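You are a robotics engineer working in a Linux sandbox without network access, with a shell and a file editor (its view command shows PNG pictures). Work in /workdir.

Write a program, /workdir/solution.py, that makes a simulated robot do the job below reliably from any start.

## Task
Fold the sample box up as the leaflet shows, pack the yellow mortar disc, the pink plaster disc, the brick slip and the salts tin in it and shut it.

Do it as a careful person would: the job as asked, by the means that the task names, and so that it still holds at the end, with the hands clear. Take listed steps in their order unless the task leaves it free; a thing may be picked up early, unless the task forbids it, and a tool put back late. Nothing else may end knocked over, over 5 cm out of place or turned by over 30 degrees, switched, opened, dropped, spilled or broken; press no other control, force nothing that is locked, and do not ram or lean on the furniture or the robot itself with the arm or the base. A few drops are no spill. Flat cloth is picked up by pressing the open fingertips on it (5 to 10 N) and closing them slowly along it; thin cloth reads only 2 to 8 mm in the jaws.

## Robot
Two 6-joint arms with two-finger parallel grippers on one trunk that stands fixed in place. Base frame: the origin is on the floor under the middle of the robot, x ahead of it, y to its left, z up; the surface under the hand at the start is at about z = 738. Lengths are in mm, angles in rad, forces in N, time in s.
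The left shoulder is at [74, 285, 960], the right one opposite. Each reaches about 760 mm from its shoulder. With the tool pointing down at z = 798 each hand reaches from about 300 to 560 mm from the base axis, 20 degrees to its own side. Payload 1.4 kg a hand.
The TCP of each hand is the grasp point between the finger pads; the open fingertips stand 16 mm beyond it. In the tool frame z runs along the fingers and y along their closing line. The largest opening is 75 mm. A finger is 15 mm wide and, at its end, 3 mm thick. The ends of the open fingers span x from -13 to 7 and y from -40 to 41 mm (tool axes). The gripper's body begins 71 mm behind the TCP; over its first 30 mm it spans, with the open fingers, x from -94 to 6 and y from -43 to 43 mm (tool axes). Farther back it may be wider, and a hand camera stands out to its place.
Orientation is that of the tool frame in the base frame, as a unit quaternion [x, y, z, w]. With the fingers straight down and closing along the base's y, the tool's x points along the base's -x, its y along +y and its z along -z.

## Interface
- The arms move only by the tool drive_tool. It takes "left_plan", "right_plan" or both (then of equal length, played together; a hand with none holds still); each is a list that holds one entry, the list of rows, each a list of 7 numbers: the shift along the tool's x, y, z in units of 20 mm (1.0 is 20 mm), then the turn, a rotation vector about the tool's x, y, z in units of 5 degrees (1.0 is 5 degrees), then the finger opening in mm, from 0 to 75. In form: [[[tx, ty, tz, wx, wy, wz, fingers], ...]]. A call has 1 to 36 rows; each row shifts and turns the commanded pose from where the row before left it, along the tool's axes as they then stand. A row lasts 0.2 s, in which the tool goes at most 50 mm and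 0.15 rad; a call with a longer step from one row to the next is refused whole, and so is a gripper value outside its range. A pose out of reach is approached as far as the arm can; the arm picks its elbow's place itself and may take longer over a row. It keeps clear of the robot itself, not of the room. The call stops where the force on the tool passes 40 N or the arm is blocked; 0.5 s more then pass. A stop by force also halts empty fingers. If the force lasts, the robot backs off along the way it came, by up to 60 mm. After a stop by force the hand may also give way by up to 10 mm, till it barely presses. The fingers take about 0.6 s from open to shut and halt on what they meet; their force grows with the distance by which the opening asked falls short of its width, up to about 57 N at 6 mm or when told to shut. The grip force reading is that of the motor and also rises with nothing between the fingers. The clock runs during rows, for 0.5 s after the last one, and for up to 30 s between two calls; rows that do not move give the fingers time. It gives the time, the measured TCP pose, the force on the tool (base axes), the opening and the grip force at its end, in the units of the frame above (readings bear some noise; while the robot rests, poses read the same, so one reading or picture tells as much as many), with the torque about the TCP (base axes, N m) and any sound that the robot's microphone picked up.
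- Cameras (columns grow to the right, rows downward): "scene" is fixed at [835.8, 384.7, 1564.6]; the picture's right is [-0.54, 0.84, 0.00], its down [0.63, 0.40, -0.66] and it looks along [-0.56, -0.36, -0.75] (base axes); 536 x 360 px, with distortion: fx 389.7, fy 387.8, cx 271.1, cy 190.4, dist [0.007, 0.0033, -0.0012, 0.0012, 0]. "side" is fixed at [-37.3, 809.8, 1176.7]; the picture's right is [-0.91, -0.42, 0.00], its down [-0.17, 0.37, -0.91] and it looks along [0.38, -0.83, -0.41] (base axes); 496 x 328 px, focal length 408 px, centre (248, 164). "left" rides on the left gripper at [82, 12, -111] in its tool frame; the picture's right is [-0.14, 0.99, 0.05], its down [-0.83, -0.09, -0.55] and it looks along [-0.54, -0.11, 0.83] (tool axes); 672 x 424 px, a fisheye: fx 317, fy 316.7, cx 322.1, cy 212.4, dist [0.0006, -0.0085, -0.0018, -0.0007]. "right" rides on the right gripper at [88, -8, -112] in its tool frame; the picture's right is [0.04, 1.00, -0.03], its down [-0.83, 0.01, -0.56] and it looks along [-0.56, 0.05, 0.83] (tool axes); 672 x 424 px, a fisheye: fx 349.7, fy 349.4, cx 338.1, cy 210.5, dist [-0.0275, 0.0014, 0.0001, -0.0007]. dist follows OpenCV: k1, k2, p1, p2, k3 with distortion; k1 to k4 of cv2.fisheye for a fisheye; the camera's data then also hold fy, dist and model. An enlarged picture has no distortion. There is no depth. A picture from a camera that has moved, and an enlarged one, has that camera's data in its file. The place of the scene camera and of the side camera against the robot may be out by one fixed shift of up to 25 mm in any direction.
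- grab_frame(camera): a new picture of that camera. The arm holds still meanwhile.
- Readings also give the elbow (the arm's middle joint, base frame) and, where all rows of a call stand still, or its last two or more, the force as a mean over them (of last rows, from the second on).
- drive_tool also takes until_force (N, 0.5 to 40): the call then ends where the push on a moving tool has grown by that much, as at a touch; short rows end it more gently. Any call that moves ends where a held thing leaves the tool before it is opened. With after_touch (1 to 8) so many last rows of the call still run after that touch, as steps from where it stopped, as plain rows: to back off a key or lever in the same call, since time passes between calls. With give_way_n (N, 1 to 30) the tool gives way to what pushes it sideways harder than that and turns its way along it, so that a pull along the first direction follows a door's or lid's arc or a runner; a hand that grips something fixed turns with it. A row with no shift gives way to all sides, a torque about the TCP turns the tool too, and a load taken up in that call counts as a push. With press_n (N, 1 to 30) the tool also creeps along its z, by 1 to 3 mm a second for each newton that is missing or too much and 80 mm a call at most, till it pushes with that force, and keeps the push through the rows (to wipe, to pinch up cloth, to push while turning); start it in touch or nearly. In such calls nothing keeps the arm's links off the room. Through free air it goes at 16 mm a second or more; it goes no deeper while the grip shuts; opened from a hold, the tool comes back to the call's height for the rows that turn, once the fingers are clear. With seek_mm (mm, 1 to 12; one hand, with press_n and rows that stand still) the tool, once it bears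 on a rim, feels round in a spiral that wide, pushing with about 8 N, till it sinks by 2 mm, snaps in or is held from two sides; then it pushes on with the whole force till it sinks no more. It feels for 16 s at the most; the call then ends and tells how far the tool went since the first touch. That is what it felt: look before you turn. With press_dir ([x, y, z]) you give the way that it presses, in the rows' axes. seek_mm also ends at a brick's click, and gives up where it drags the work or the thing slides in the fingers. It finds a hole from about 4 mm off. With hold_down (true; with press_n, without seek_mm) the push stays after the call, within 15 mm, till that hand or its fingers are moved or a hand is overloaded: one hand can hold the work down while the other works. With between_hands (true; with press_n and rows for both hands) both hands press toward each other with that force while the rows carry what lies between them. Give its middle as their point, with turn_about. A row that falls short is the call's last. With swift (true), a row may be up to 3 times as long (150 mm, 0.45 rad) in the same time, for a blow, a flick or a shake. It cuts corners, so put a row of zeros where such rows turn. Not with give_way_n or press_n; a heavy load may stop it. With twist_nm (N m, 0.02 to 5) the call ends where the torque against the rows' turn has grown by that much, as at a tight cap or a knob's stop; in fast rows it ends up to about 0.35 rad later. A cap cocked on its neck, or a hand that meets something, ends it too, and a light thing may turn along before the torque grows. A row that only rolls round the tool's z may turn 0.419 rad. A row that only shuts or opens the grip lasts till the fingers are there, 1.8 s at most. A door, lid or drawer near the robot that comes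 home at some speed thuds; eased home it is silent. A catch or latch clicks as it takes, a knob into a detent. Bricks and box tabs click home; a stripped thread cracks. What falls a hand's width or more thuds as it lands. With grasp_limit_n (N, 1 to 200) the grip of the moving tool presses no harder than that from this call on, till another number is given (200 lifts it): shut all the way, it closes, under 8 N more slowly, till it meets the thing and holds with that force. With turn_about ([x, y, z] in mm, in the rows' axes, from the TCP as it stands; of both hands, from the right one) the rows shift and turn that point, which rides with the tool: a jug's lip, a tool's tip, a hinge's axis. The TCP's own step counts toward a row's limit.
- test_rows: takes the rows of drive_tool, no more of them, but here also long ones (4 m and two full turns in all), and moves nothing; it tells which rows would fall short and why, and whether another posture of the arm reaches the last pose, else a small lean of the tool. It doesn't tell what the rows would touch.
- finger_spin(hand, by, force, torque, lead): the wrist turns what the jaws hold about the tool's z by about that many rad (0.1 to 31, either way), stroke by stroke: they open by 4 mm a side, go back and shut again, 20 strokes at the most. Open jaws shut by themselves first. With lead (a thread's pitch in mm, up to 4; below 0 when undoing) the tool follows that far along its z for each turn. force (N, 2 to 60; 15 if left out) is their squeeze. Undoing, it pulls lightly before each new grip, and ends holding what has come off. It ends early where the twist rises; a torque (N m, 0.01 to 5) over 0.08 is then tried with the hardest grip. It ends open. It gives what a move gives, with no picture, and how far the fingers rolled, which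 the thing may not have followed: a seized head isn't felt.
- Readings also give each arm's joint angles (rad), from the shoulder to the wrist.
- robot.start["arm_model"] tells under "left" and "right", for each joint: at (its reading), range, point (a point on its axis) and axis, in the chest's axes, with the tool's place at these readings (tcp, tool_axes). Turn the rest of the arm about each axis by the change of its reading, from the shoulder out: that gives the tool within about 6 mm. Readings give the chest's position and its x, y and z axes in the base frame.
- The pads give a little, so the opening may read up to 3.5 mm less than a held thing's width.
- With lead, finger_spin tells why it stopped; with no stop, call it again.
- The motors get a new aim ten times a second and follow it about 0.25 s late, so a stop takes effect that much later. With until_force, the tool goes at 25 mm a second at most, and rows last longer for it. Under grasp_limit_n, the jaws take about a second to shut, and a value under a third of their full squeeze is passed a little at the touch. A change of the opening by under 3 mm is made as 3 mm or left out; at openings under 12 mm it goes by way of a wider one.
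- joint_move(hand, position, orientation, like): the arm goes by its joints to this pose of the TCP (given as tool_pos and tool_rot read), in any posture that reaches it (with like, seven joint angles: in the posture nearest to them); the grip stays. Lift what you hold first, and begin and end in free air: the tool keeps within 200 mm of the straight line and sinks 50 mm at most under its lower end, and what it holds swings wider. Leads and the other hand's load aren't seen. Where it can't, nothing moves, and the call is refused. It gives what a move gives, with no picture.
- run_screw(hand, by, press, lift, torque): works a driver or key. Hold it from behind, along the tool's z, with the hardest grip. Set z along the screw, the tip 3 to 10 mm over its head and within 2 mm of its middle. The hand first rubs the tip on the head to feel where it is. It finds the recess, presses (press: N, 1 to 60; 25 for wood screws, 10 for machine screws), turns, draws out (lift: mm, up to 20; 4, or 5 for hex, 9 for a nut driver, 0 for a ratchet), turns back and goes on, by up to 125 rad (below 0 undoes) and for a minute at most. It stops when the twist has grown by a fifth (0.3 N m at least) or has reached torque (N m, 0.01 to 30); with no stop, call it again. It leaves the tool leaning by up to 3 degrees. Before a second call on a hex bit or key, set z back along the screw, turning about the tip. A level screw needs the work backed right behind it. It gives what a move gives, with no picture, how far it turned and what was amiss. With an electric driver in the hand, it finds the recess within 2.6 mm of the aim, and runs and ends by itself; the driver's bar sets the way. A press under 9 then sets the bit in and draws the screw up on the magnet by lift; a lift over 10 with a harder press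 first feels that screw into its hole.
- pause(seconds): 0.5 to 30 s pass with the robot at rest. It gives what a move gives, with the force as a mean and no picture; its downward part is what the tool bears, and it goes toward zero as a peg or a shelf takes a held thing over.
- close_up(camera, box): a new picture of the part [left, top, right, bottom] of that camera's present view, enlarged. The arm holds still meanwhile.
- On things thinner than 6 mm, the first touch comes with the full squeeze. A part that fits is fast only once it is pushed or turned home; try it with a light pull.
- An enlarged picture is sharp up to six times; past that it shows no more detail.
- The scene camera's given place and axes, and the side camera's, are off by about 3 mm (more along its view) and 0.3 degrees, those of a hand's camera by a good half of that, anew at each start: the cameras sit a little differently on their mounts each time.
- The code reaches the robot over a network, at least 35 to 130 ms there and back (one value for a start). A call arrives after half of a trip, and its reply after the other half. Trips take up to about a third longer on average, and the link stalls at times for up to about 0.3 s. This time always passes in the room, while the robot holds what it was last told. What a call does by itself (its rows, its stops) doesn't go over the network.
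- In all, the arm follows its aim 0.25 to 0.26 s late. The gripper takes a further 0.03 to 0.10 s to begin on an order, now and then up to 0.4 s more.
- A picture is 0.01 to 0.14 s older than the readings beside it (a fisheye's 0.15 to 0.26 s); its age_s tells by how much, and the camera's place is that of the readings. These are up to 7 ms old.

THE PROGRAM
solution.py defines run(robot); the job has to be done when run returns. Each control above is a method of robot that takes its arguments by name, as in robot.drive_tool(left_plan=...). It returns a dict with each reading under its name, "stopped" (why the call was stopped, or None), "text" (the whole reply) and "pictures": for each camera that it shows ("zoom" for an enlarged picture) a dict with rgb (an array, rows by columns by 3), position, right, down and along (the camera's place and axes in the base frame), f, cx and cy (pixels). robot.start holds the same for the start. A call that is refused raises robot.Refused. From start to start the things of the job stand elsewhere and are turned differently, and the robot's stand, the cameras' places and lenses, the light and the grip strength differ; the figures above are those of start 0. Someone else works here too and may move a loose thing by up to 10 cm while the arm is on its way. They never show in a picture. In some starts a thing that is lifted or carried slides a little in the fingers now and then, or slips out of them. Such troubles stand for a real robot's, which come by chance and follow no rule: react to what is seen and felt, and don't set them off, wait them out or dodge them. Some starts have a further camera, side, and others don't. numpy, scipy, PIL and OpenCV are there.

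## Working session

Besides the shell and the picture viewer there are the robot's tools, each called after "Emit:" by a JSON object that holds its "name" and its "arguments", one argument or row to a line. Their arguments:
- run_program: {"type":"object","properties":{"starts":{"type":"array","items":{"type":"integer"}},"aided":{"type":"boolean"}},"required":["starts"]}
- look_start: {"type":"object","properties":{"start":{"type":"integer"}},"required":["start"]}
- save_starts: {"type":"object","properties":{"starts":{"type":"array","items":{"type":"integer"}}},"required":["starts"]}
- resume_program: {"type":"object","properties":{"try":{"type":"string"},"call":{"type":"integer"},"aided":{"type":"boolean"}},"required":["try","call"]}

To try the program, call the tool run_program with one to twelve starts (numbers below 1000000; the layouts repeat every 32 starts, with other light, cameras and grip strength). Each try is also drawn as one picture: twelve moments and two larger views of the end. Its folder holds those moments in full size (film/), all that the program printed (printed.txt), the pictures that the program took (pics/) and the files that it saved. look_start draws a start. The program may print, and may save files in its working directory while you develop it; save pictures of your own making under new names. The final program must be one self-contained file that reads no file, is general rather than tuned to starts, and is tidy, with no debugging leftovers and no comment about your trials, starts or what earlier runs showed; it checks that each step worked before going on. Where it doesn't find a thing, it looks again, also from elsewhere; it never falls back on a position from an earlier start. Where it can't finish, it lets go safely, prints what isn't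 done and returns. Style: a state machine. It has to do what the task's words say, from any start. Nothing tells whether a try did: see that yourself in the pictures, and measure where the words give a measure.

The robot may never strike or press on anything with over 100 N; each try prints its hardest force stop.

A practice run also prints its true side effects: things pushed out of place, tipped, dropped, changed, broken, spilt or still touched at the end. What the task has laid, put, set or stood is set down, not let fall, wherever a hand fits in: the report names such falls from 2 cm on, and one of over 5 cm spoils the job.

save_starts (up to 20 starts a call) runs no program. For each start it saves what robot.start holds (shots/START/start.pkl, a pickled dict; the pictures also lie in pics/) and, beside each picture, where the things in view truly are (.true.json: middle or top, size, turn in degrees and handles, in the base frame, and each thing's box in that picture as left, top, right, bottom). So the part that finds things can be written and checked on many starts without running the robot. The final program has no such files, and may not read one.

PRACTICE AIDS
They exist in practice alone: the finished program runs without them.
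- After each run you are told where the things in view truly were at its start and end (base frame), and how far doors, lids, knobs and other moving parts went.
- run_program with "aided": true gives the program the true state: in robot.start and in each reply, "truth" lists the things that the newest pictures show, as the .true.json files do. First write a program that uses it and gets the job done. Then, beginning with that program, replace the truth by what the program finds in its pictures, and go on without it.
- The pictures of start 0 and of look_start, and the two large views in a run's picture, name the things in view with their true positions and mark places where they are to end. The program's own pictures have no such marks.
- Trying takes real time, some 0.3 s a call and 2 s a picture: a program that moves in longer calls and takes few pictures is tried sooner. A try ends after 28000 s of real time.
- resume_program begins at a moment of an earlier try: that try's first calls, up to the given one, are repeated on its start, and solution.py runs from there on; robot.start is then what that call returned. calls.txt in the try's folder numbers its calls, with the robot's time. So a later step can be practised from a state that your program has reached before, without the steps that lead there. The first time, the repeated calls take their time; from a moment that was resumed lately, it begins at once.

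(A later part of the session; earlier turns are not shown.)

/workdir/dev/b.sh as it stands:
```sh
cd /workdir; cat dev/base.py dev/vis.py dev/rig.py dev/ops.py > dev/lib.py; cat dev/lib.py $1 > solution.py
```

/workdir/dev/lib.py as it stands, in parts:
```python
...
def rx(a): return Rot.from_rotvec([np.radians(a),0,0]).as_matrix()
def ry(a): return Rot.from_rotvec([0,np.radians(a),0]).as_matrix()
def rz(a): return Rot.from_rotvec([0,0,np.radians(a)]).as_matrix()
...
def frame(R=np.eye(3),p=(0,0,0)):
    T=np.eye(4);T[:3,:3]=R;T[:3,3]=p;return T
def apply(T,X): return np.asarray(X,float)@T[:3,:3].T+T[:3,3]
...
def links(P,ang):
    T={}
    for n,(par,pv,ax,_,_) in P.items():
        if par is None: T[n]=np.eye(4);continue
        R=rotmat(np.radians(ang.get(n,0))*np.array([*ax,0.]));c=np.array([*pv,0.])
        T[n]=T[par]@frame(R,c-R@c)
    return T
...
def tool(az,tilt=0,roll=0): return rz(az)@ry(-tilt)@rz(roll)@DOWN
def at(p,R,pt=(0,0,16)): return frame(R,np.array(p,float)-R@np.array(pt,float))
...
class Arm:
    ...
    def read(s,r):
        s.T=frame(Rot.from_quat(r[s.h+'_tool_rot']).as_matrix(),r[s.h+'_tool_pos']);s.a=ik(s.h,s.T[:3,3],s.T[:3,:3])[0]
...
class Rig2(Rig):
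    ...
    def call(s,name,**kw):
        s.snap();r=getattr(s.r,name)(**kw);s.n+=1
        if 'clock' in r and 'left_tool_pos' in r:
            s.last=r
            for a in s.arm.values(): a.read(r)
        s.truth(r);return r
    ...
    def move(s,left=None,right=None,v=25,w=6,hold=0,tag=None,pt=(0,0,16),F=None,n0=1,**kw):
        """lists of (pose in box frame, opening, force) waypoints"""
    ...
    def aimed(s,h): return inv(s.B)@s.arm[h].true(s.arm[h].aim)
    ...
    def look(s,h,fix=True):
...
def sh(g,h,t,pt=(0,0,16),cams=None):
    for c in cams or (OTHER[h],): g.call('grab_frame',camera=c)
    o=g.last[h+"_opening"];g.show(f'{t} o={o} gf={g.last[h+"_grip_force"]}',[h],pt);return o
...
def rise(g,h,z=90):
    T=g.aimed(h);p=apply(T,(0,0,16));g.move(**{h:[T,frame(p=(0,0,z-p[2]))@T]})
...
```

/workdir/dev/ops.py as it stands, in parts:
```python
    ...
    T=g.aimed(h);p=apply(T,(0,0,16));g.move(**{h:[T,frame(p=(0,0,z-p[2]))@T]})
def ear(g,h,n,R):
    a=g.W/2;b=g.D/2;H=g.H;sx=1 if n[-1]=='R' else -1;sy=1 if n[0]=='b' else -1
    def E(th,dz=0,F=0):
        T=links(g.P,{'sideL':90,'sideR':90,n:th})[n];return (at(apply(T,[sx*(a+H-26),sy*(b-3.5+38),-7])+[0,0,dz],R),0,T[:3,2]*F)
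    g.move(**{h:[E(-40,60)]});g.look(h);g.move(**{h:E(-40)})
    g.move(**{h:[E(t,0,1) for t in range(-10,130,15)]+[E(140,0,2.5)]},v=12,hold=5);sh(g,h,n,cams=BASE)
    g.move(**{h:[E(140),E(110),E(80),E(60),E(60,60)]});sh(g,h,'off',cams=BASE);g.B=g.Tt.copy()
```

View /workdir/runs/028_start0/pics/260_right.png

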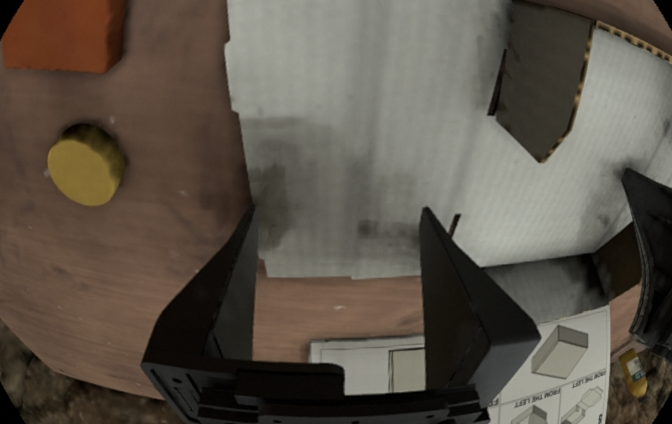

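Emit:
{"name": "resume_program", "arguments": {
  "try": "028_start0",
  "call": 215,
  "aided": true
}}

```text
start 0: the program ran to its end; ended at 388 s after 29 calls; force stops 0; side effects: post box is still touched; post box inner is still touched; picture: runs/029_start0/film.png
truly, at the start (base frame, mm): sample box middle [411.0, 42.0, 740.0], turned 15.0 degrees; yellow mortar disc middle [455.0, -254.0, 747.0], turned 60.0 degrees; sample box inside top [411.0, 44.0, 741.0], turned 15.0 degrees; pink plaster disc middle [247.0, -174.0, 747.0], turned -177.0 degrees; brick slip middle [371.0, -262.0, 747.0], turned 89.0 degrees; salts tin middle [307.0, -386.0, 748.0], turned 97.0 degrees; sample box left side middle [290.0, 10.0, 740.0], turned to 0.0 degrees (shut 90.0, open 0.0); sample box left back ear middle [261.0, 122.0, 740.0], turned to 0.0 degrees (shut 90.0, open 0.0); sample box left front ear middle [319.0, -101.0, 740.0], turned to -0.0 degrees (shut 90.0, open 0.0); sample box back wall middle [381.0, 156.0, 740.0], turned to -0.0 degrees (shut 90.0, open 0.0); sample box front wall middle [441.0, -71.0, 740.0], turned to -0.0 degrees (shut 90.0, open 0.0); sample box left lid wing middle [241.0, 239.0, 740.0], turned to 0.0 degrees (shut 90.0, open 0.0); sample box wall top middle [449.0, -102.0, 740.0], turned to -0.0 degrees (shut 90.0, open 0.0); sample box inner wall middle [457.0, -132.0, 740.0], turned to -0.0 degrees (shut 90.0, open 0.0); sample box lid middle [353.0, 264.0, 740.0], turned to 0.0 degrees (shut 90.0, open 0.0); sample box right side middle [533.0, 74.0, 740.0], turned to 0.0 degrees (shut 90.0, open 0.0)
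truly, at the end (base frame, mm): sample box middle [394.0, 40.0, 740.0], turned 15.0 degrees; yellow mortar disc middle [455.0, -254.0, 747.0], turned 60.0 degrees; sample box inside top [393.0, 41.0, 741.0], turned 15.0 degrees; pink plaster disc middle [247.0, -174.0, 747.0], turned -177.0 degrees; brick slip middle [371.0, -262.0, 747.0], turned 89.0 degrees; salts tin middle [307.0, -386.0, 748.0], turned 97.0 degrees; sample box inner wall middle [415.0, -40.0, 828.0], turned to 11.2 degrees (shut 90.0, open 0.0); sample box back wall middle [363.0, 153.0, 740.0], turned to 0.0 degrees (shut 90.0, open 0.0); sample box left back ear middle [301.0, 108.0, 771.0], turned to 80.6 degrees (shut 90.0, open 0.0); sample box wall top middle [418.0, -50.0, 799.0], turned to 13.0 degrees (shut 90.0, open 0.0); sample box right back ear middle [443.0, 147.0, 774.0], turned to 81.7 degrees (shut 90.0, open 0.0); sample box front wall middle [417.0, -48.0, 768.0], turned to 85.9 degrees (shut 90.0, open 0.0); sample box left side middle [297.0, 13.0, 768.0], turned to 83.8 degrees (shut 90.0, open 0.0); sample box right front ear middle [489.0, -24.0, 774.0], turned to 88.4 degrees (shut 90.0, open 0.0); sample box left front ear middle [347.0, -61.0, 771.0], turned to 92.1 degrees (shut 90.0, open 0.0); sample box right side middle [494.0, 67.0, 767.0], turned to 76.3 degrees (shut 90.0, open 0.0)
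truly, parts that move: sample box left side turns from 90 (shut) to 0 (open) degrees: 0 at the start, 0 to 84.1 on the way, 83.8 at the end; sample box left back ear turns from 90 (shut) to 0 (open) degrees: 0 at the start, 0 to 80.9 on the way, 80.6 at the end; sample box left front ear turns from 90 (shut) to 0 (open) degrees: -0 at the start, -0 to 92.3 on the way, 92.1 at the end; sample box back wall turns from 90 (shut) to 0 (open) degrees: -0 at the start, -0 to -0 on the way, 0 at the end; sample box front wall turns from 90 (shut) to 0 (open) degrees: -0 at the start, -0.1 to 85.9 on the way, 85.9 at the end; sample box left lid wing turns from 90 (shut) to 0 (open) degrees: 0 at the start, 0 to 0 on the way, 0 at the end; sample box wall top turns from 90 (shut) to 0 (open) degrees: -0 at the start, -0 to 17.9 on the way, 13 at the end; sample box inner wall turns from 90 (shut) to 0 (open) degrees: -0 at the start, -0 to 17.6 on the way, 11.2 at the end
look right [-1.1  1.5  0.3  0.7 -0.  -0.2] (69, 123, 0.3) 
look right [-0.1  0.   0.1 -0.  -0.  -0. ] (73, 125, 0.26) 
look right [ 0.2 -0.2  1.  -0.5 -0.1 -0.1] (32, 61, 0.31) REJ
226 touch o=65.4 gf=2.4: r[-1.2 -140.6 2.5] e[-1.2 -1.8 1. ] F[0.4 0.9 -5.8] sideR=79 fearR=72
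228 press o=65.4 gf=2.5: r[-3.4 -140.7 -0.7] e[-3.4 -0.9 -2.2] F[-0.4 -0.1 -25.4] 
230 lift o=58.5 gf=7.3: r[-3. -143.9 3.4] e[-3. 1.7 -1.4] F[0.2 -0.2 -24.5] top=18 inner=18 fearR=69
233 open o=74.9 gf=0.1: r[-2.8 -139.9 6.6] e[-2.8 -0.1 -1.4] F[0.3 -0.3 1.9] top=3 inner=3 fearR=72
236 (5, 20) o=74.9 gf=0.3: r[2.3 -198.6 23.4] e[2.3 1.7 1.6] F[-0.3 4. 3.1] front=4 top=9 inner=8
238 (15, 35) o=74.9 gf=0.3: r[2. -186.1 52.7] e[2. -1.9 0.6] F[-0.4 4.7 3.7] front=13 top=16 inner=14
240 (30, 40) o=74.9 gf=0.0: r[1.8 -168.3 78.2] e[1.8 -6.9 1.3] F[-0.5 3.5 3.9] front=28 top=17 inner=16
242 (50, 45) o=74.9 gf=0.0: r[1.6 -128.7 105.3] e[1.6 -4.9 8.6] F[-0.3 2.7 -1.3] front=53 sideR=77 fearR=78
244 (75, 45) o=74.9 gf=0.1: r[2.3 -75.7 108.9] e[2.3 1.5 7.1] F[-0.2 1.8 -1.4] front=86 top=13 inner=11 fearR=88
```

View /workdir/runs/029_start0/film.png

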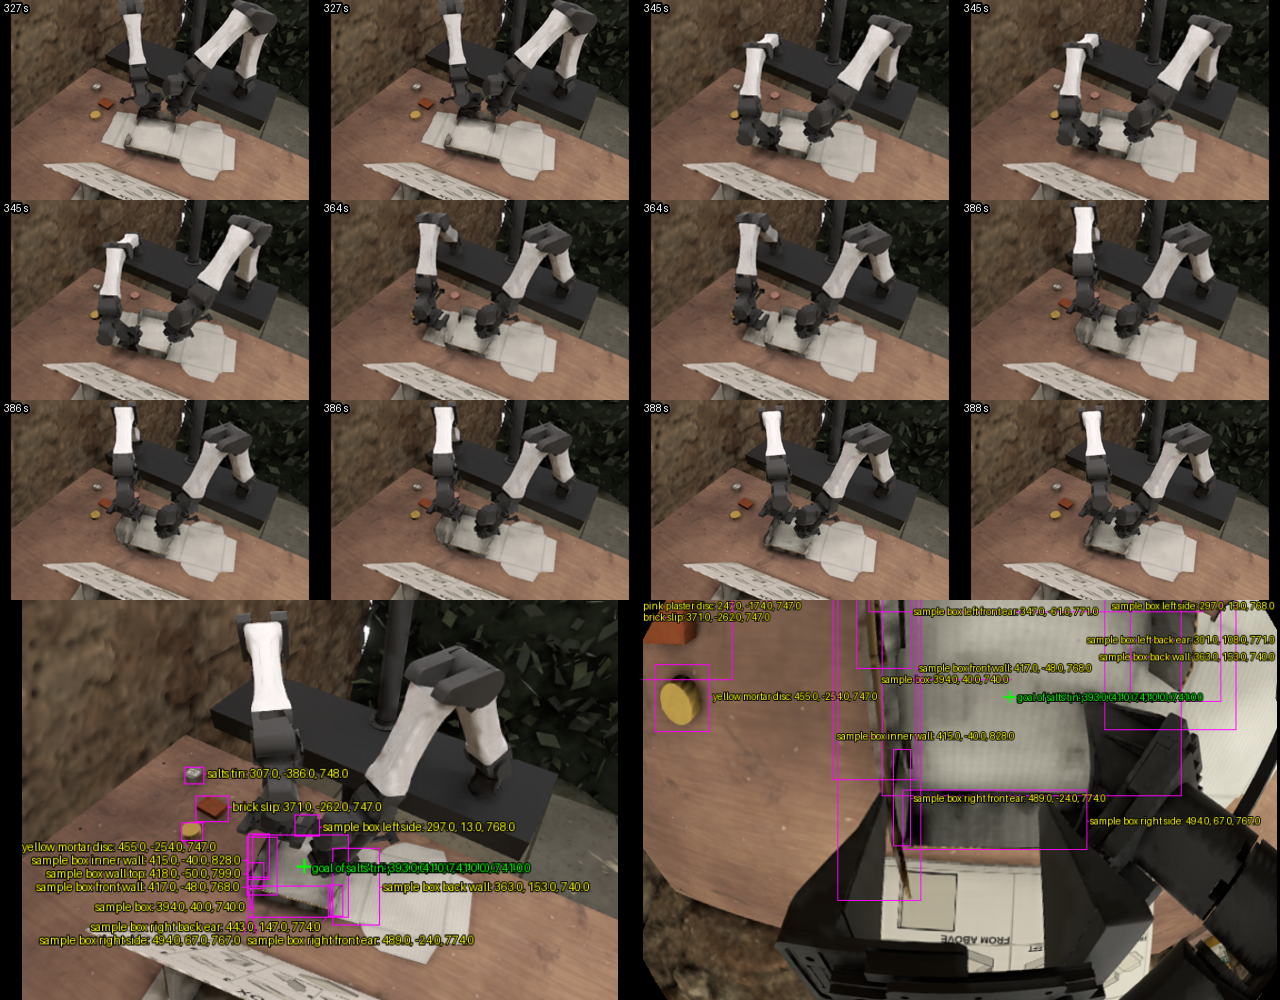

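```bash
cd /workdir && cat > dev/e.py <<'EOF'
def main(robot):
    g=Rig2(robot,'029:244')
    a=g.W/2;b=g.D/2;H=g.H
    R=tool(0,10);f=(0,-37.5,16)
    g.move(right=[at([0,-b-30,105],R,f),at([0,-b-75,100],R,f),at([0,-b-85,130],R,f)],pt=f,v=15);sh(g,'right','rel',f,cams=['right'])
    o=44;fa=(0,o/2+1.5,16);R=rx(15)@tool(0,10)
    g.move(right=[(at([0,-b-100,125],R,fa),o),at([0,-b-95,70],R,fa)],pt=fa)
    g.move(right=[at([0,-b-50,75],R,fa),at([0,-b-3,H+35],R,fa)],pt=fa,v=10);sh(g,'right','up',fa,cams=['right'])
    for ro in (30,60,90):
        g.move(right=[at([0,-b+3.5+36*np.sin(np.radians(t)),H+36*np.cos(np.radians(t))],R,fa) for t in (ro-15,ro)],pt=fa,v=6);sh(g,'right',ro,fa,cams=['right'])
    for z,t in ((H-15,8),(H-33,0)):
        R=rx(t)@tool(0,10)
        g.move(right=(at([0,-b+42,z],R,fa),o,(0,1,0)),pt=fa,v=6);sh(g,'right',z,fa,cams=['right'])
    for o in (30,18,0):
        g.move(right=(at([0,-b-1.5+max(o,10)/2,H-35],R),o),n0=3);sh(g,'right',o,cams=['right']);print(g.last.get('sound'),g.last['text'][-100:] if o==0 else '')
    g.move(right=[(at([0,-b+3.5,H-35],R),40)],hold=3);rise(g,'right',110);sh(g,'right','off',cams=['right','left'])
EOF
sh dev/b.sh dev/e.py; python3 dev/dry.py 029:244
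```

```text
dry ok
```

Emit:
{"name": "resume_program", "arguments": {
  "try": "029_start0",
  "call": 244,
  "aided": true
}}

```text
start 0: the program ran to its end; ended at 411 s after 25 calls; force stops 0; side effects: post box is still touched; post box inner is still touched; picture: runs/030_start0/film.png
truly, at the start (base frame, mm): sample box middle [411.0, 42.0, 740.0], turned 15.0 degrees; yellow mortar disc middle [455.0, -254.0, 747.0], turned 60.0 degrees; sample box inside top [411.0, 44.0, 741.0], turned 15.0 degrees; pink plaster disc middle [247.0, -174.0, 747.0], turned -177.0 degrees; brick slip middle [371.0, -262.0, 747.0], turned 89.0 degrees; salts tin middle [307.0, -386.0, 748.0], turned 97.0 degrees; sample box left side middle [290.0, 10.0, 740.0], turned to 0.0 degrees (shut 90.0, open 0.0); sample box left back ear middle [261.0, 122.0, 740.0], turned to 0.0 degrees (shut 90.0, open 0.0); sample box left front ear middle [319.0, -101.0, 740.0], turned to -0.0 degrees (shut 90.0, open 0.0); sample box back wall middle [381.0, 156.0, 740.0], turned to -0.0 degrees (shut 90.0, open 0.0); sample box front wall middle [441.0, -71.0, 740.0], turned to -0.0 degrees (shut 90.0, open 0.0); sample box left lid wing middle [241.0, 239.0, 740.0], turned to 0.0 degrees (shut 90.0, open 0.0); sample box wall top middle [449.0, -102.0, 740.0], turned to -0.0 degrees (shut 90.0, open 0.0); sample box inner wall middle [457.0, -132.0, 740.0], turned to -0.0 degrees (shut 90.0, open 0.0); sample box lid middle [353.0, 264.0, 740.0], turned to 0.0 degrees (shut 90.0, open 0.0); sample box right side middle [533.0, 74.0, 740.0], turned to 0.0 degrees (shut 90.0, open 0.0)
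truly, at the end (base frame, mm): sample box middle [394.0, 40.0, 740.0], turned 15.0 degrees; yellow mortar disc middle [455.0, -254.0, 747.0], turned 60.0 degrees; sample box inside top [393.0, 41.0, 741.0], turned 15.0 degrees; pink plaster disc middle [247.0, -174.0, 747.0], turned -177.0 degrees; brick slip middle [371.0, -262.0, 747.0], turned 89.0 degrees; salts tin middle [307.0, -386.0, 748.0], turned 97.0 degrees; sample box inner wall middle [413.0, -33.0, 823.0], turned to 7.2 degrees (shut 90.0, open 0.0); sample box back wall middle [363.0, 153.0, 740.0], turned to 0.0 degrees (shut 90.0, open 0.0); sample box wall top middle [418.0, -51.0, 798.0], turned to 36.4 degrees (shut 90.0, open 0.0); sample box left back ear middle [296.0, 107.0, 774.0], turned to 80.6 degrees (shut 90.0, open 0.0); sample box right back ear middle [444.0, 147.0, 774.0], turned to 81.7 degrees (shut 90.0, open 0.0); sample box front wall middle [418.0, -49.0, 768.0], turned to 83.4 degrees (shut 90.0, open 0.0); sample box left front ear middle [343.0, -62.0, 774.0], turned to 92.4 degrees (shut 90.0, open 0.0); sample box right front ear middle [489.0, -23.0, 774.0], turned to 90.8 degrees (shut 90.0, open 0.0); sample box left side middle [293.0, 12.0, 767.0], turned to 75.5 degrees (shut 90.0, open 0.0); sample box right side middle [494.0, 67.0, 767.0], turned to 75.2 degrees (shut 90.0, open 0.0)
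truly, parts that move: sample box left side turns from 90 (shut) to 0 (open) degrees: 0 at the start, 0 to 83.8 on the way, 75.5 at the end; sample box left back ear turns from 90 (shut) to 0 (open) degrees: 0 at the start, 0 to 80.7 on the way, 80.6 at the end; sample box left front ear turns from 90 (shut) to 0 (open) degrees: -0 at the start, -0 to 136.3 on the way, 92.4 at the end; sample box back wall turns from 90 (shut) to 0 (open) degrees: -0 at the start, -0 to -0 on the way, 0 at the end; sample box front wall turns from 90 (shut) to 0 (open) degrees: -0 at the start, -0.1 to 98.9 on the way, 83.4 at the end; sample box left lid wing turns from 90 (shut) to 0 (open) degrees: 0 at the start, 0 to 0 on the way, 0 at the end; sample box wall top turns from 90 (shut) to 0 (open) degrees: -0 at the start, -0 to 57.3 on the way, 36.4 at the end; sample box inner wall turns from 90 (shut) to 0 (open) degrees: -0 at the start, -0 to 17.6 on the way, 7.2 at the end
246 rel o=74.9 gf=0.1: r[-0.8 -174.2 126.7] e[-0.8 -0.2 -3.3] F[-0.1 0.2 2.5] front=40 top=6 inner=5
249 up o=44.1 gf=0.2: r[-0.4 -97.8 89.7] e[-0.4 -5.8 -1.1] F[0. 1.1 -0. ] front=80 top=8 inner=7
251 30 o=43.7 gf=0.0: r[-0.3 -76.6 87.7] e[-0.3 -9.1 0.8] F[0.9 2.9 -3.3] fearL=100 front=91 top=12 inner=10 fearR=94
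253 60 o=44.1 gf=0.0: r[-0.5 -64.8 83.3] e[-0.5 -10.4 9.6] F[1.5 4.3 -6.5] sideL=78 fearL=125 front=96 top=20 inner=15 fearR=117
255 90 o=44.1 gf=0.2: r[-0.4 -51.5 68.2] e[-0.4 -2. 12.4] F[1.7 3.1 -6.9] sideL=74 fearL=130 front=98 top=50 inner=16 fearR=133
257 40.78530272392541 o=43.7 gf=0.0: r[-0.4 -49.4 66.7] e[-0.4 -2.4 25.9] F[2. 4.5 -11.8] fearL=131 top=52 fearR=135
259 22.785302723925412 o=43.7 gf=0.0: r[0. -49.1 65.9] e[0. -2.1 43.1] F[3.4 4.9 -18.4] fearL=132 fearR=134
261 30 o=29.6 gf=0.1: r[1.5 -69.1 65.3] e[1.5 6.4 44.5] F[4. 1. -17.5] 
None 
263 18 o=17.5 gf=0.5: r[1.7 -64.1 64.6] e[1.7 17.4 43.8] F[4.1 -0.1 -16.2] 
None 
265 0 o=0.0 gf=44.0: r[2.2 -56.3 64.8] e[2.2 29.2 44. ] F[4. -1.7 -15. ] fearL=134 top=56
None position: [-0.3, -0.1, 960.2]
chest axes: [[1.0, 0.0, 0.0005], [0.0, 1.0, 0.0], [-0.0005, 0.0, 1.0]]
269 off o=39.9 gf=0.0: r[-4.2 -85.5 106.5] e[-4.2 -0. -3.5] F[-0. -0.3 4. ] fearL=92 front=83 top=36 inner=7 fearR=91
```

```bash
cd /workdir && cat runs/025_start0/printed.txt | cut -c1-170; sed -n '/^def main/,$p' runs/025_start0/solution.py; cat runs/023_start0/printed.txt | cut -c1-170; sed -n '/^def main/,$p' runs/023_start0/solution.py; head -12 runs/026_start0/printed.txt | cut -c1-170
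```

```text
look left [-3.4 -2.8  2.  -0.  -0.3 -1.2] (115, 153, 0.25)
127 touch o=65.0 gf=0.1: l[87.5 33. 0.9] e[0.5 3. -0.6] F[-0.7 -0.2 -4.1] 
129 press o=65.0 gf=0.4: l[88. 35. -3.7] e[0. 5. -5.2] F[-0.1 0.4 -22.1] 
131 lift o=52.1 gf=13.4: l[88.3 35.7 -4.7] e[-5.1 5.7 -9.6] F[-3. 1.4 -18.4] box[-2 0 0] 1/0 sideR=34
134 open o=74.9 gf=0.1: l[88.4 31.3 9.7] e[0.4 1.3 1.7] F[-0.2 -0. -0.3] box[-2 0 0] 1/0 sideR=13
137 14 o=74.9 gf=1.4: l[147.1 32.7 2.5] e[-4.4 2.7 2.7] F[-3.1 -0.2 -1.1] sideR=14
139 50 o=74.9 gf=1.2: l[133.7 39.7 19.4] e[-0.3 9.7 -10.1] F[-5.6 -0.1 2.9] box[-6 3 0] 2/0 sideR=30
141 90 o=74.9 gf=1.3: l[112.6 37.5 44.6] e[14.1 7.5 1. ] F[-4.3 -1.1 2.1] box[-6 3 2] 2/1 back=-2 front=1 sideR=64
143 138 o=74.9 gf=2.0: l[60.5 36.6 23.3] e[-5.2 6.6 -6.9] F[-5.8 0.1 -2.4] box[-7 3 0] 3/0 back=0 front=-0 sideR=135
146 off o=74.9 gf=0.1: l[90.5 30.9 71.6] e[1. 0.9 1.6] F[-0.2 -0.2 -0.8] box[-7 3 0] 3/0 sideR=78
saved p6 call 147
look left [-0.5  0.6 -0.4  0.3  0.1  0.6] (88, 182, 0.21)
153 hold o=2.3 gf=57.0: l[95.8 32.9 0.2] e[-1.2 2.9 -0.8] F[0.3 -0.8 -14.2] box[0 0 0] -1/0 sideR=90
look right [-2.9 -2.3 -0.2 -0.   0.  -0.9] (29, 39, 0.12)
160 40 o=0.0 gf=42.9: r[91.2 -118.4 35.3] e[14. 0.1 7.5] F[-1.7 -0. 0.4] fearR=38
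163 off o=0.0 gf=42.7: r[109.7 -123.7 29.4] e[0.2 -1.9 1.7] F[-0.4 0.2 -0.2] fearR=17
166 80 o=0.0 gf=43.0: r[65.4 -102.7 28.8] e[4.8 -4.7 1. ] F[-0.6 0.6 0.4] fearR=74
169 off o=0.0 gf=42.5: r[96.7 -125.7 28.2] e[0.4 -1.7 0.4] F[0.3 0.3 -0.9] fearR=36
172 120 o=0.0 gf=42.5: r[62.7 -81.5 27.9] e[1.6 -9.8 0.1] F[0.1 1.5 -1.3] fearR=122
175 off o=0.0 gf=42.8: r[84.1 -122.4 29.5] e[0.9 -1. 1.7] F[-0.2 0.1 -0.4] fearR=63
178 140 o=0.0 gf=43.0: r[64.7 -71.7 28.9] e[-3.3 -11.4 1.1] F[1. 1.7 -2.3] fearR=139
181 off o=0.0 gf=42.2: r[78. -118.4 28.6] e[0.8 0.1 0.8] F[-0.5 -0.1 0.2] fearR=73
184 160 o=0.0 gf=43.0: r[70.5 -68. 28.9] e[-7.8 -16.1 1.1] F[2.3 2.3 -4. ] box[3 0 0] 2/0 fearR=143
187 off o=0.0 gf=42.3: r[73.5 -115.6 29.4] e[1.7 -1.1 1.6] F[-0.2 0.1 -0.6] box[3 0 0] 2/0 fearR=79
190 175 o=0.0 gf=42.9: r[76.7 -65.5 30.2] e[-11. -17.4 2.4] F[2.6 2.5 -4.1] box[5 0 0] 3/0 fearR=147
193 off o=0.0 gf=42.7: r[67.8 -113.4 26.5] e[-1.5 -1.2 -1.3] F[-0.6 -0.1 0.5] box[5 0 0] 3/0 fearR=84
look left [ 0.4 -0.1 -1.3  0.  -0.   0.1] (55, 140, 0.32)
201 hold o=2.3 gf=57.1: l[-98.3 36. -0.8] e[-1.3 6. -1.8] F[0.1 -1.3 -16.1] box[2 -1 0] 1/0 sideL=90 sideR=78
look right [ 7.8 -0.1  0.2  0.1  0.   1.1] (106, 110, 0.12)
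208 40 o=0.0 gf=42.9: r[-97.6 -117.3 31.6] e[-20.4 1.2 3.9] F[2.2 0.1 -3.1] fearL=48
211 off o=0.0 gf=43.0: r[-111.4 -122.2 25.6] e[-1.9 -0.3 -2.2] F[0.5 0.2 -0.3] fearL=22
214 80 o=0.0 gf=42.5: r[-69.6 -103.7 28.6] e[-9. -5.7 0.8] F[0.9 0.7 -1.9] fearL=86
217 off o=0.0 gf=42.3: r[-96.9 -125.9 25.9] e[-0.6 -1.9 -1.9] F[0.4 0.8 -0.1] fearL=43
220 120 o=0.0 gf=42.6: r[-63.1 -81. 28.8] e[-2. -9.3 1. ] F[-0. 1.4 -1.2] fearL=115
223 off o=0.0 gf=43.3: r[-83.4 -122.7 26.3] e[-0.2 -1.3 -1.5] F[0.5 0.5 -0.6] fearL=60
226 140 o=0.0 gf=42.5: r[-63.2 -70.4 29.1] e[4.8 -10.2 1.3] F[-0.4 1.7 -0.7] box[0 0 0] -1/0 fearL=134
229 off o=0.0 gf=42.4: r[-79.3 -119.6 26.3] e[-2.2 -1.1 -1.5] F[0.5 0.3 0.4] box[0 0 0] -1/0 fearL=71
{'the right wrist leant on something, up to 7 N': ''}
232 160 o=0.0 gf=42.8: r[-60. -68.6 29.7] e[18.3 -16.7 1.9] F[-1.8 2.7 -1.1] box[0 0 0] -1/0 fearL=132
{'the right wrist leant on something, up to 7 N': ''}
235 off o=0.0 gf=42.7: r[-73.1 -116.6 26.1] e[-1.3 -2.1 -1.7] F[0.5 0.5 -0.1] box[0 0 0] -1/0 fearL=74
{'right hand out of reach, approached as far as the arm can': 'row 9 (row 9: the arm would meet the other arm; short by 10.0 mm and 0.0 rad)', 'the right wrist leant on s
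ERR reach
def main(robot):
    g=Rig2(robot,'p5')
    a=g.W/2;b=g.D/2;H=g.H
    C=frame(rz(180),(a,30,0));R=rx(15)@tool(90,0)
    pinch_up(g,'left',C,-1,15,H)
    f=(0,37.5,16);s=max(10,H*np.sin(np.radians(g.ang['sideR'])))
    def W(th):
        if th<=90: q=ry(th)@[-H,0,-1.5]-[0,0,s];F=ry(th)@[4,0,2] if th<60 else [2,0,0]
        else: q=ry(th)@[s-H,0,-1.5];F=ry(th)@[0,0,3 if th<135 else 8]
        return (C@at(q,R,f),75,C[:3,:3]@F)
    g.move([C@at([-H-6,0,0],R,f),C@at([-H+4,0,0],R,f)],pt=f,v=6)
    for L in ((14,),(22,30,40,50),(60,75,90),(105,120,134,138)):
        g.move([W(t) for t in L],pt=f,v=6);sh(g,'left',L[-1],f)
    g.call('pause',seconds=5)
    g.move([(W(138)[0],75),(W(100)[0],75),C@at([-30,0,70],R,f)],pt=f);sh(g,'left','off')
    g.B=g.Tt.copy();g.save('p6')
    if g.ang['sideR']<60 and 'Fake' not in str(robot): return
    rise(g,'right')
    for n,sx in (('fearR',1),('fearL',-1)):
        R=tool(-90,20)
        g.move((at([sx*a,30,80],R),50));g.look('left')
        g.move([(at([sx*a,30,3],R),50),(at([sx*a,30,1],R),0),(at([sx*a,30,1],R),0,(0,0,-2)),(at([sx*a,30,1],R),0,(0,0,-12))]);sh(g,'left','hold')
        R=tool(20,18+10*sx)
        def E(th,dz=0):
            T=links(g.P,{'sideL':90,'sideR':90,n:th})[n];return at(apply(T,[sx*(a+H-28),3.5-b-38,-6])+[0,0,dz],R)
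        g.move(right=[(E(-20,60),0)]);g.look('right');g.move(right=E(-20))
        for th in (40,80,120,140,160,175):
            g.move(right=[E(t) for t in np.arange(th,g.ang[n]-25,-15)[::-1]],v=12);sh(g,'right',th,cams=BASE)
            g.move(right=[E(t) for t in np.arange(th,th/2-35,-10)]);sh(g,'right','off',cams=BASE)
            if g.ang[n]>80: break
        rise(g,'right');g.move((g.aimed('left'),50),hold=2);rise(g,'left')
    g.B=g.Tt.copy();g.save('p7')
89 115 o=0.0 gf=43.7: l[-88. 21.1 44.9] e[-6. 1.1 5.5] F[1.5 0.5 -2.3] sideL=100
91 off o=0.0 gf=43.7: l[-127.2 23.3 30.4] e[-3.6 3.3 -2.3] F[0.6 -0.2 1.4] sideL=63
94 115 o=0.0 gf=43.8: l[-89.2 24.7 40.7] e[-7.3 4.7 1.4] F[1.5 0.2 -0.3] sideL=99
96 off o=0.0 gf=43.7: l[-127.5 24.2 31.9] e[-3.9 4.2 -0.8] F[0.7 -0.3 1. ] sideL=62
98 135 o=0.0 gf=43.7: l[-81. 24.4 35.6] e[-11.6 4.4 3.8] F[2.5 -0.2 -2.5] sideL=111
100 off o=0.0 gf=42.8: l[-124.9 23.8 32.6] e[-4.3 3.8 -2.3] F[0.8 -0.6 0.8] sideL=65
102 155 o=0.0 gf=42.5: l[-70.8 24.6 28. ] e[-10.6 4.6 7.5] F[2.6 -0.5 -5.5] sideL=130
104 off o=0.0 gf=43.0: l[-126.2 23. 27.6] e[0.1 3. -2.6] F[0.1 -0.2 -1.1] sideL=66
106 170 o=0.0 gf=43.1: l[-69.9 23.6 22.2] e[-13.8 3.6 11.9] F[3.2 -0.3 -6.6] sideL=136 bearL=-1 fearL=-2
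108 off o=0.0 gf=43.4: l[-127.7 22.9 28.7] e[-1.4 2.9 -1.6] F[0.3 -0.1 -1.1] sideL=73
110 182 o=0.0 gf=42.8: l[-67.2 23.5 22.5] e[-12.2 3.5 20.9] F[3.2 -0.3 -11.6] sideL=138 bearL=-4 fearL=-4
112 off o=0.0 gf=43.8: l[-129.5 23.5 25.7] e[-1.7 3.5 -3. ] F[0.3 -0. -0.8] sideL=77 bearL=-1 fearL=-1
115 182 o=0.0 gf=43.5: l[-65.4 23.1 22.2] e[-10.5 3.1 20.7] F[2.9 -0.3 -11.3] box[1 0 0] -1/0 sideL=140 bearL=-9 fearL=-9
117 off o=0.0 gf=43.2: l[-127.9 22.3 27. ] e[-0. 2.3 -1.7] F[0. 0. -1.3] box[1 0 0] -1/0 sideL=84 bearL=-1 fearL=-1
119 wait o=0.0 gf=43.7: l[-127.9 22.5 27.1] e[-0.1 2.5 -1.6] F[0. -0. -1.3] box[1 0 0] -1/0 
saved p5 call 121
def main(robot):
    g=Rig2(robot,'p4')
    a=g.W/2;b=g.D/2;H=g.H
    R=tool(-90,0);y=20
    def T(o,t,d=9,z=1.5): return at([-a+d,y,z],ry(t)@R,(0,o/2,16))
    def sh(t,z=False):
        g.call('grab_frame',camera='right');o=g.last["left_opening"]
        g.show(f'{t} o={o} gf={g.last["left_grip_force"]}',['left']);return o
    RR=tool(70,35,-70);ph=np.array([-20,-110,1])
    g.move(right=[(at(ph+[0,0,30],RR),0),(at(ph,RR),0),(at(ph,RR),0,(0,0,-20))],grasp_limit_n=200)
    g.move([(T(75,0,14,75),75),(T(0,0,-50,75),0),(T(0,0,-55,75),0),(T(0,0,-55,35),0)],grasp_limit_n=200)
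    def P(th,r=42):
        q=ry(th)@[-r,0,-3];return T(0,0,q[0],q[2])
    for th,w in ((115,0),(115,25),(135,0),(155,0),(170,0),(182,0),(182,20)):
        g.move([P(t) for t in np.arange(th,max(60,g.ang['sideL']-20),-10)[::-1]],v=8)
        if w: g.call('pause',seconds=w)
        sh(th)
        g.move([P(t) for t in np.arange(th,45,-15)]);sh('off')
    g.call('pause',seconds=25);sh('wait')
    g.move(T(0,0,-50,90))
    g.B=g.Tt.copy()
    g.save('p5')
look left [-1.  -0.1 -0.9  0.1  0.3  0.7] (97, 187, 0.27)
look right [-2.4 -3.4 -0.3 -0.   0.  -0.9] (38, 54, 0.09)
159 fearR o=0.0 gf=43.2: r[79.3 -56.3 39.4] e[12. 4.6 9.6] F[1.3 1.8 -1.1] sideR=90 fearR=168
162 off o=0.0 gf=42.3: r[66.7 -111.8 87.6] e[-0.9 -1.3 -2.2] F[-1.2 -0.7 3.2] fearR=91
look left [ 2.3  0.1 -1.6  0.1 -0.  -0. ] (59, 148, 0.3)
look right [ 5.5  1.   0.3  0.1 -0.1  0.3] (117, 130, 0.14)
175 fearL o=0.0 gf=42.5: r[-80.5 -60.1 29.8] e[-13.3 0.8 0. ] F[-0.7 2.1 -1.6] sideL=90 fearL=171 sideR=78
178 off o=0.0 gf=42.6: r[-68. -112.2 88.3] e[-0.4 -1.6 -1.4] F[-0.1 -0. 3.5] fearL=92
look left [ 2.1 -1.5 -0.1 -0.3  0.   0.5] (61, 112, 0.18)
189 bearL o=0.0 gf=40.1: l[-97.3 120. 34.4] e[-30.1 59.1 4.6] F[-0.6 -9.8 -12.3] sideL=94 bearL=27 fearL=94
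192 off o=0.0 gf=39.6: l[-71. 107.9 89.5] e[-3.4 -2.6 -0.2] F[0.8 1.2 2.9] bearL=28
look left [-3.9 -3.7  1.5 -0.  -0.  -0.1] (75, 126, 0.19)
```

```bash
cd /workdir && cat > dev/e.py <<'EOF'
def main(robot):
    g=Rig2(robot,'p6')
    a=g.W/2;b=g.D/2;H=g.H
    C=frame(rz(180),(a,10,0));R=rx(15)@tool(90,0)
    def W(th,F=0,r=44): return (C@at(ry(th)@[-r,0,-4],R),0,C[:3,:3]@ry(min(180,th+20))@[0,0,F])
    g.move([(C@at([-30,0,75],R),0),(C@at([-30,0,38],R),0)])
    for F,w in ((12,0),(12,30),(12,60),(22,0),(22,30),(32,0),(32,30)):
        g.move([W(t) for t in (75,90,105,120,135)]+[W(138,F)],v=10)
        for k in range(w//30): g.call('pause',seconds=30)
        sh(g,'left',(F,w))
        g.move([W(t) for t in (135,120,100,80,60)],v=10);sh(g,'left','off')
EOF
sh dev/b.sh dev/e.py; python3 dev/dry.py p6
```

```text
dry ok
```

Emit:
{"name": "resume_program", "arguments": {
  "try": "025_start0",
  "call": 147,
  "aided": true
}}

```text
start 0: the program ran to its end; ended at 468 s after 34 calls; force stops 0; side effects: post box front is still touched; picture: runs/031_start0/film.png
truly, at the start (base frame, mm): sample box middle [411.0, 42.0, 740.0], turned 15.0 degrees; yellow mortar disc middle [455.0, -254.0, 747.0], turned 60.0 degrees; sample box inside top [411.0, 44.0, 741.0], turned 15.0 degrees; pink plaster disc middle [247.0, -174.0, 747.0], turned -177.0 degrees; brick slip middle [371.0, -262.0, 747.0], turned 89.0 degrees; salts tin middle [307.0, -386.0, 748.0], turned 97.0 degrees; sample box left side middle [290.0, 10.0, 740.0], turned to 0.0 degrees (shut 90.0, open 0.0); sample box left back ear middle [261.0, 122.0, 740.0], turned to 0.0 degrees (shut 90.0, open 0.0); sample box left front ear middle [319.0, -101.0, 740.0], turned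 to -0.0 degrees (shut 90.0, open 0.0); sample box back wall middle [381.0, 156.0, 740.0], turned to -0.0 degrees (shut 90.0, open 0.0); sample box front wall middle [441.0, -71.0, 740.0], turned to -0.0 degrees (shut 90.0, open 0.0); sample box left lid wing middle [241.0, 239.0, 740.0], turned to 0.0 degrees (shut 90.0, open 0.0); sample box wall top middle [449.0, -102.0, 740.0], turned to -0.0 degrees (shut 90.0, open 0.0); sample box inner wall middle [457.0, -132.0, 740.0], turned to -0.0 degrees (shut 90.0, open 0.0); sample box lid middle [353.0, 264.0, 740.0], turned to 0.0 degrees (shut 90.0, open 0.0); sample box right side middle [533.0, 74.0, 740.0], turned to 0.0 degrees (shut 90.0, open 0.0)
truly, at the end (base frame, mm): sample box middle [395.0, 39.0, 740.0], turned 19.0 degrees; yellow mortar disc middle [455.0, -254.0, 747.0], turned 60.0 degrees; sample box inside top [394.0, 40.0, 741.0], turned 19.0 degrees; pink plaster disc middle [247.0, -174.0, 747.0], turned -177.0 degrees; brick slip middle [371.0, -262.0, 747.0], turned 89.0 degrees; sample box front wall middle [433.0, -72.0, 740.0], turned to 0.0 degrees (shut 90.0, open 0.0); sample box wall top middle [444.0, -102.0, 740.0], turned to 0.1 degrees (shut 90.0, open 0.0); sample box right side middle [483.0, 70.0, 768.0], turned to 97.1 degrees (shut 90.0, open 0.0); sample box inner wall middle [454.0, -131.0, 740.0], turned to -0.0 degrees (shut 90.0, open 0.0); sample box left front ear middle [338.0, -104.0, 767.0], turned to -0.7 degrees (shut 90.0, open 0.0); sample box right back ear middle [467.0, 177.0, 770.0], turned to -44.7 degrees (shut 90.0, open 0.0); sample box right front ear middle [538.0, -24.0, 770.0], turned to -44.6 degrees (shut 90.0, open 0.0); sample box left side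 middle [300.0, 5.0, 768.0], turned to 83.4 degrees (shut 90.0, open 0.0); sample box back wall middle [356.0, 150.0, 740.0], turned to -0.0 degrees (shut 90.0, open 0.0); leaflet middle [691.0, 144.0, 871.0], turned -79.0 degrees; sample box right lid wing middle [426.0, 297.0, 740.0], turned to 0.0 degrees (shut 90.0, open 0.0)
truly, parts that move: sample box left side turns from 90 (shut) to 0 (open) degrees: 0 at the start, 0 to 83.5 on the way, 83.4 at the end; sample box left back ear turns from 90 (shut) to 0 (open) degrees: 0 at the start, -0.7 to 0 on the way, -0.7 at the end; sample box left front ear turns from 90 (shut) to 0 (open) degrees: -0 at the start, -0.7 to -0 on the way, -0.7 at the end; sample box back wall turns from 90 (shut) to 0 (open) degrees: -0 at the start, -0.2 to -0 on the way, -0 at the end; sample box front wall turns from 90 (shut) to 0 (open) degrees: -0 at the start, -0 to -0 on the way, 0 at the end; sample box left lid wing turns from 90 (shut) to 0 (open) degrees: 0 at the start, 0 to 0 on the way, 0 at the end; sample box wall top turns from 90 (shut) to 0 (open) degrees: -0 at the start, -0 to 0.1 on the way, 0.1 at the end; sample box inner wall turns from 90 (shut) to 0 (open) degrees: -0 at the start, -0 to -0 on the way, -0 at the end
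150 (12, 0) o=0.0 gf=43.9: l[64.6 15.7 25.6] e[-2.4 5.7 -6.8] F[-4.8 -0. -8.4] sideR=137 bearR=-3 fearR=-3
152 off o=0.0 gf=44.1: l[123.8 11.4 37.7] e[1.3 1.4 1.6] F[-0.1 -0.3 -1.1] sideR=80 bearR=-1 fearR=-1
155 (12, 30) o=0.0 gf=43.8: l[63.6 16.6 24.5] e[-3.4 6.6 -7.9] F[-4.7 -0.1 -8.1] sideR=140 bearR=-7 fearR=-7
157 off o=0.0 gf=44.2: l[123.2 10.7 37.9] e[0.8 0.7 1.8] F[-0. -0.3 -1.1] sideR=83 bearR=-1 fearR=-1
161 (12, 60) o=0.0 gf=44.0: l[62.4 16.1 24.9] e[-4.6 6.1 -7.5] F[-4.7 0.1 -7.8] sideR=140 bearR=-8 fearR=-8
163 off o=0.0 gf=43.9: l[122.8 11.1 38.3] e[0.3 1.1 2.2] F[-0.2 -0.1 -0.6] sideR=83 bearR=-1 fearR=-1
165 (22, 0) o=0.0 gf=43.4: l[58. 17.7 21.6] e[-9. 7.7 -10.8] F[-8.4 0.6 -16.2] sideR=141 bearR=-7 fearR=-7
167 off o=0.0 gf=44.0: l[123.1 9.6 37.7] e[0.6 -0.4 1.6] F[-0.2 0. -0.4] sideR=84 bearR=-1 fearR=-1
170 (22, 30) o=0.0 gf=43.8: l[50.4 17.8 12. ] e[-16.5 7.8 -20.4] F[-8.4 2. -11.5] box[-3 1 0] 1/0 sideR=160 bearR=-69 fearR=-69
172 off o=0.0 gf=43.4: l[123.5 10.5 38.4] e[1.1 0.5 2.3] F[0. -0.4 -1.4] box[-3 1 0] 1/0 sideR=94 bearR=-35 fearR=-35
174 (32, 0) o=0.0 gf=44.4: l[46.6 18.9 12.4] e[-20.4 8.9 -20. ] F[-11.9 2. -22.8] box[-3 1 0] 1/0 sideR=156 bearR=-52 fearR=-52
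176 off o=0.0 gf=43.2: l[123.1 8.2 38.7] e[0.7 -1.8 2.6] F[0.1 -0.1 -1.4] box[-3 1 0] 1/0 sideR=94 bearR=-36 fearR=-36
179 (32, 30) o=0.0 gf=43.5: l[43.9 20.7 7.6] e[-23.1 10.7 -24.9] F[-12. 2.4 -20.7] box[-4 1 0] 1/0 sideR=162 bearR=-78 fearR=-78
181 off o=0.0 gf=43.9: l[123.1 8.4 39. ] e[0.6 -1.6 2.9] F[-0. -0. -1.1] box[-4 1 0] 1/0 sideR=97 bearR=-45 fearR=-45
```

```bash
cd /workdir && python3 - <<'EOF'
s=open('dev/ops.py').read()
s=s[:s.index('def ear(')]+'''def ear(g,h,n,R,t0=-40,t1=135,F=1.5):
    a=g.W/2;b=g.D/2;H=g.H;sx=1 if n[-1]=='R' else -1;sy=1 if n[0]=='b' else -1
    def E(th,dz=0,F=0):
        T=links(g.P,{'sideL':90,'sideR':90,n:th})[n];return (at(apply(T,[sx*(a+H-26),sy*(b-3.5+38),-7])+[0,0,dz],R),0,T[:3,2]*F)
    g.move(**{h:[E(t0,45)]});g.look(h);g.move(**{h:E(t0)})
    g.move(**{h:[E(t,0,1) for t in range(t0+20,130,15)]+[E(t1,0,F)]},v=12,hold=5);sh(g,h,n,cams=[h])
    g.move(**{h:[E(t1),E(110),E(80),E(60),E(60,60)]});sh(g,h,'off',cams=[h]);g.B=g.Tt.copy()
def hold_side(g,h,sx,y,R,z=25):
    a=g.W/2
    g.move(**{h:(at([sx*a,y,70],R),50)});g.look(h)
    g.move(**{h:[(at([sx*a,y,z],R),40),(at([sx*a,y,z],R),0)]},hold=2)
def let_go(g,h,z=70):
    g.move(**{h:(g.aimed(h),30)},hold=2);rise(g,h,z)
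'''
open('dev/ops.py','w').write(s)
EOF
cat > dev/e.py <<'EOF'
def main(robot):
    g=Rig2(robot,'031:181');g.B=g.Tt.copy()
    a=g.W/2;b=g.D/2;H=g.H
    rise(g,'left',75)
    C=frame(rz(0),(-a,10,0));R=rx(-15)@tool(-90,0)
    def W(th,F=0,r=44): return (C@at(ry(th)@[-r,0,-4],R),0,C[:3,:3]@ry(min(180,th+20))@[0,0,F])
    g.move([(C@at([-30,0,85],R),0)]);g.look('left');g.move((C@at([-30,0,38],R),0))
    for F,w in ((22,3),(22,10),(26,20)):
        g.move([W(t) for t in (75,90,105,120,135)]+[W(142,F)],v=10)
        g.call('pause',seconds=w)
        sh(g,'left',(F,w))
        g.move([W(t) for t in (135,120,100,80,60)],v=10);sh(g,'left','off')
        if g.ang['sideL']>88: break
    rise(g,'left');rise(g,'right');g.B=g.Tt.copy()
    g.move(at([0,170,90],tool(-30,25)))
    for n,sx in (('bearL',-1),('bearR',1)):
        hold_side(g,'right',sx,-38,tool(90,35+6*sx))
        ear(g,'left',n,tool(-55,24+8*sx,20),t0=-65)
        let_go(g,'right')
    g.move(right=at([0,-170,90],tool(30,25)))
    for n,sx in (('fearR',1),('fearL',-1)):
        hold_side(g,'left',sx,42,tool(-90,28))
        ear(g,'right',n,tool(40,24+12*sx,-20),t0=-65)
        let_go(g,'left')
EOF
sh dev/b.sh dev/e.py; python3 dev/dry.py 031:181
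```

```text
dry ok
```

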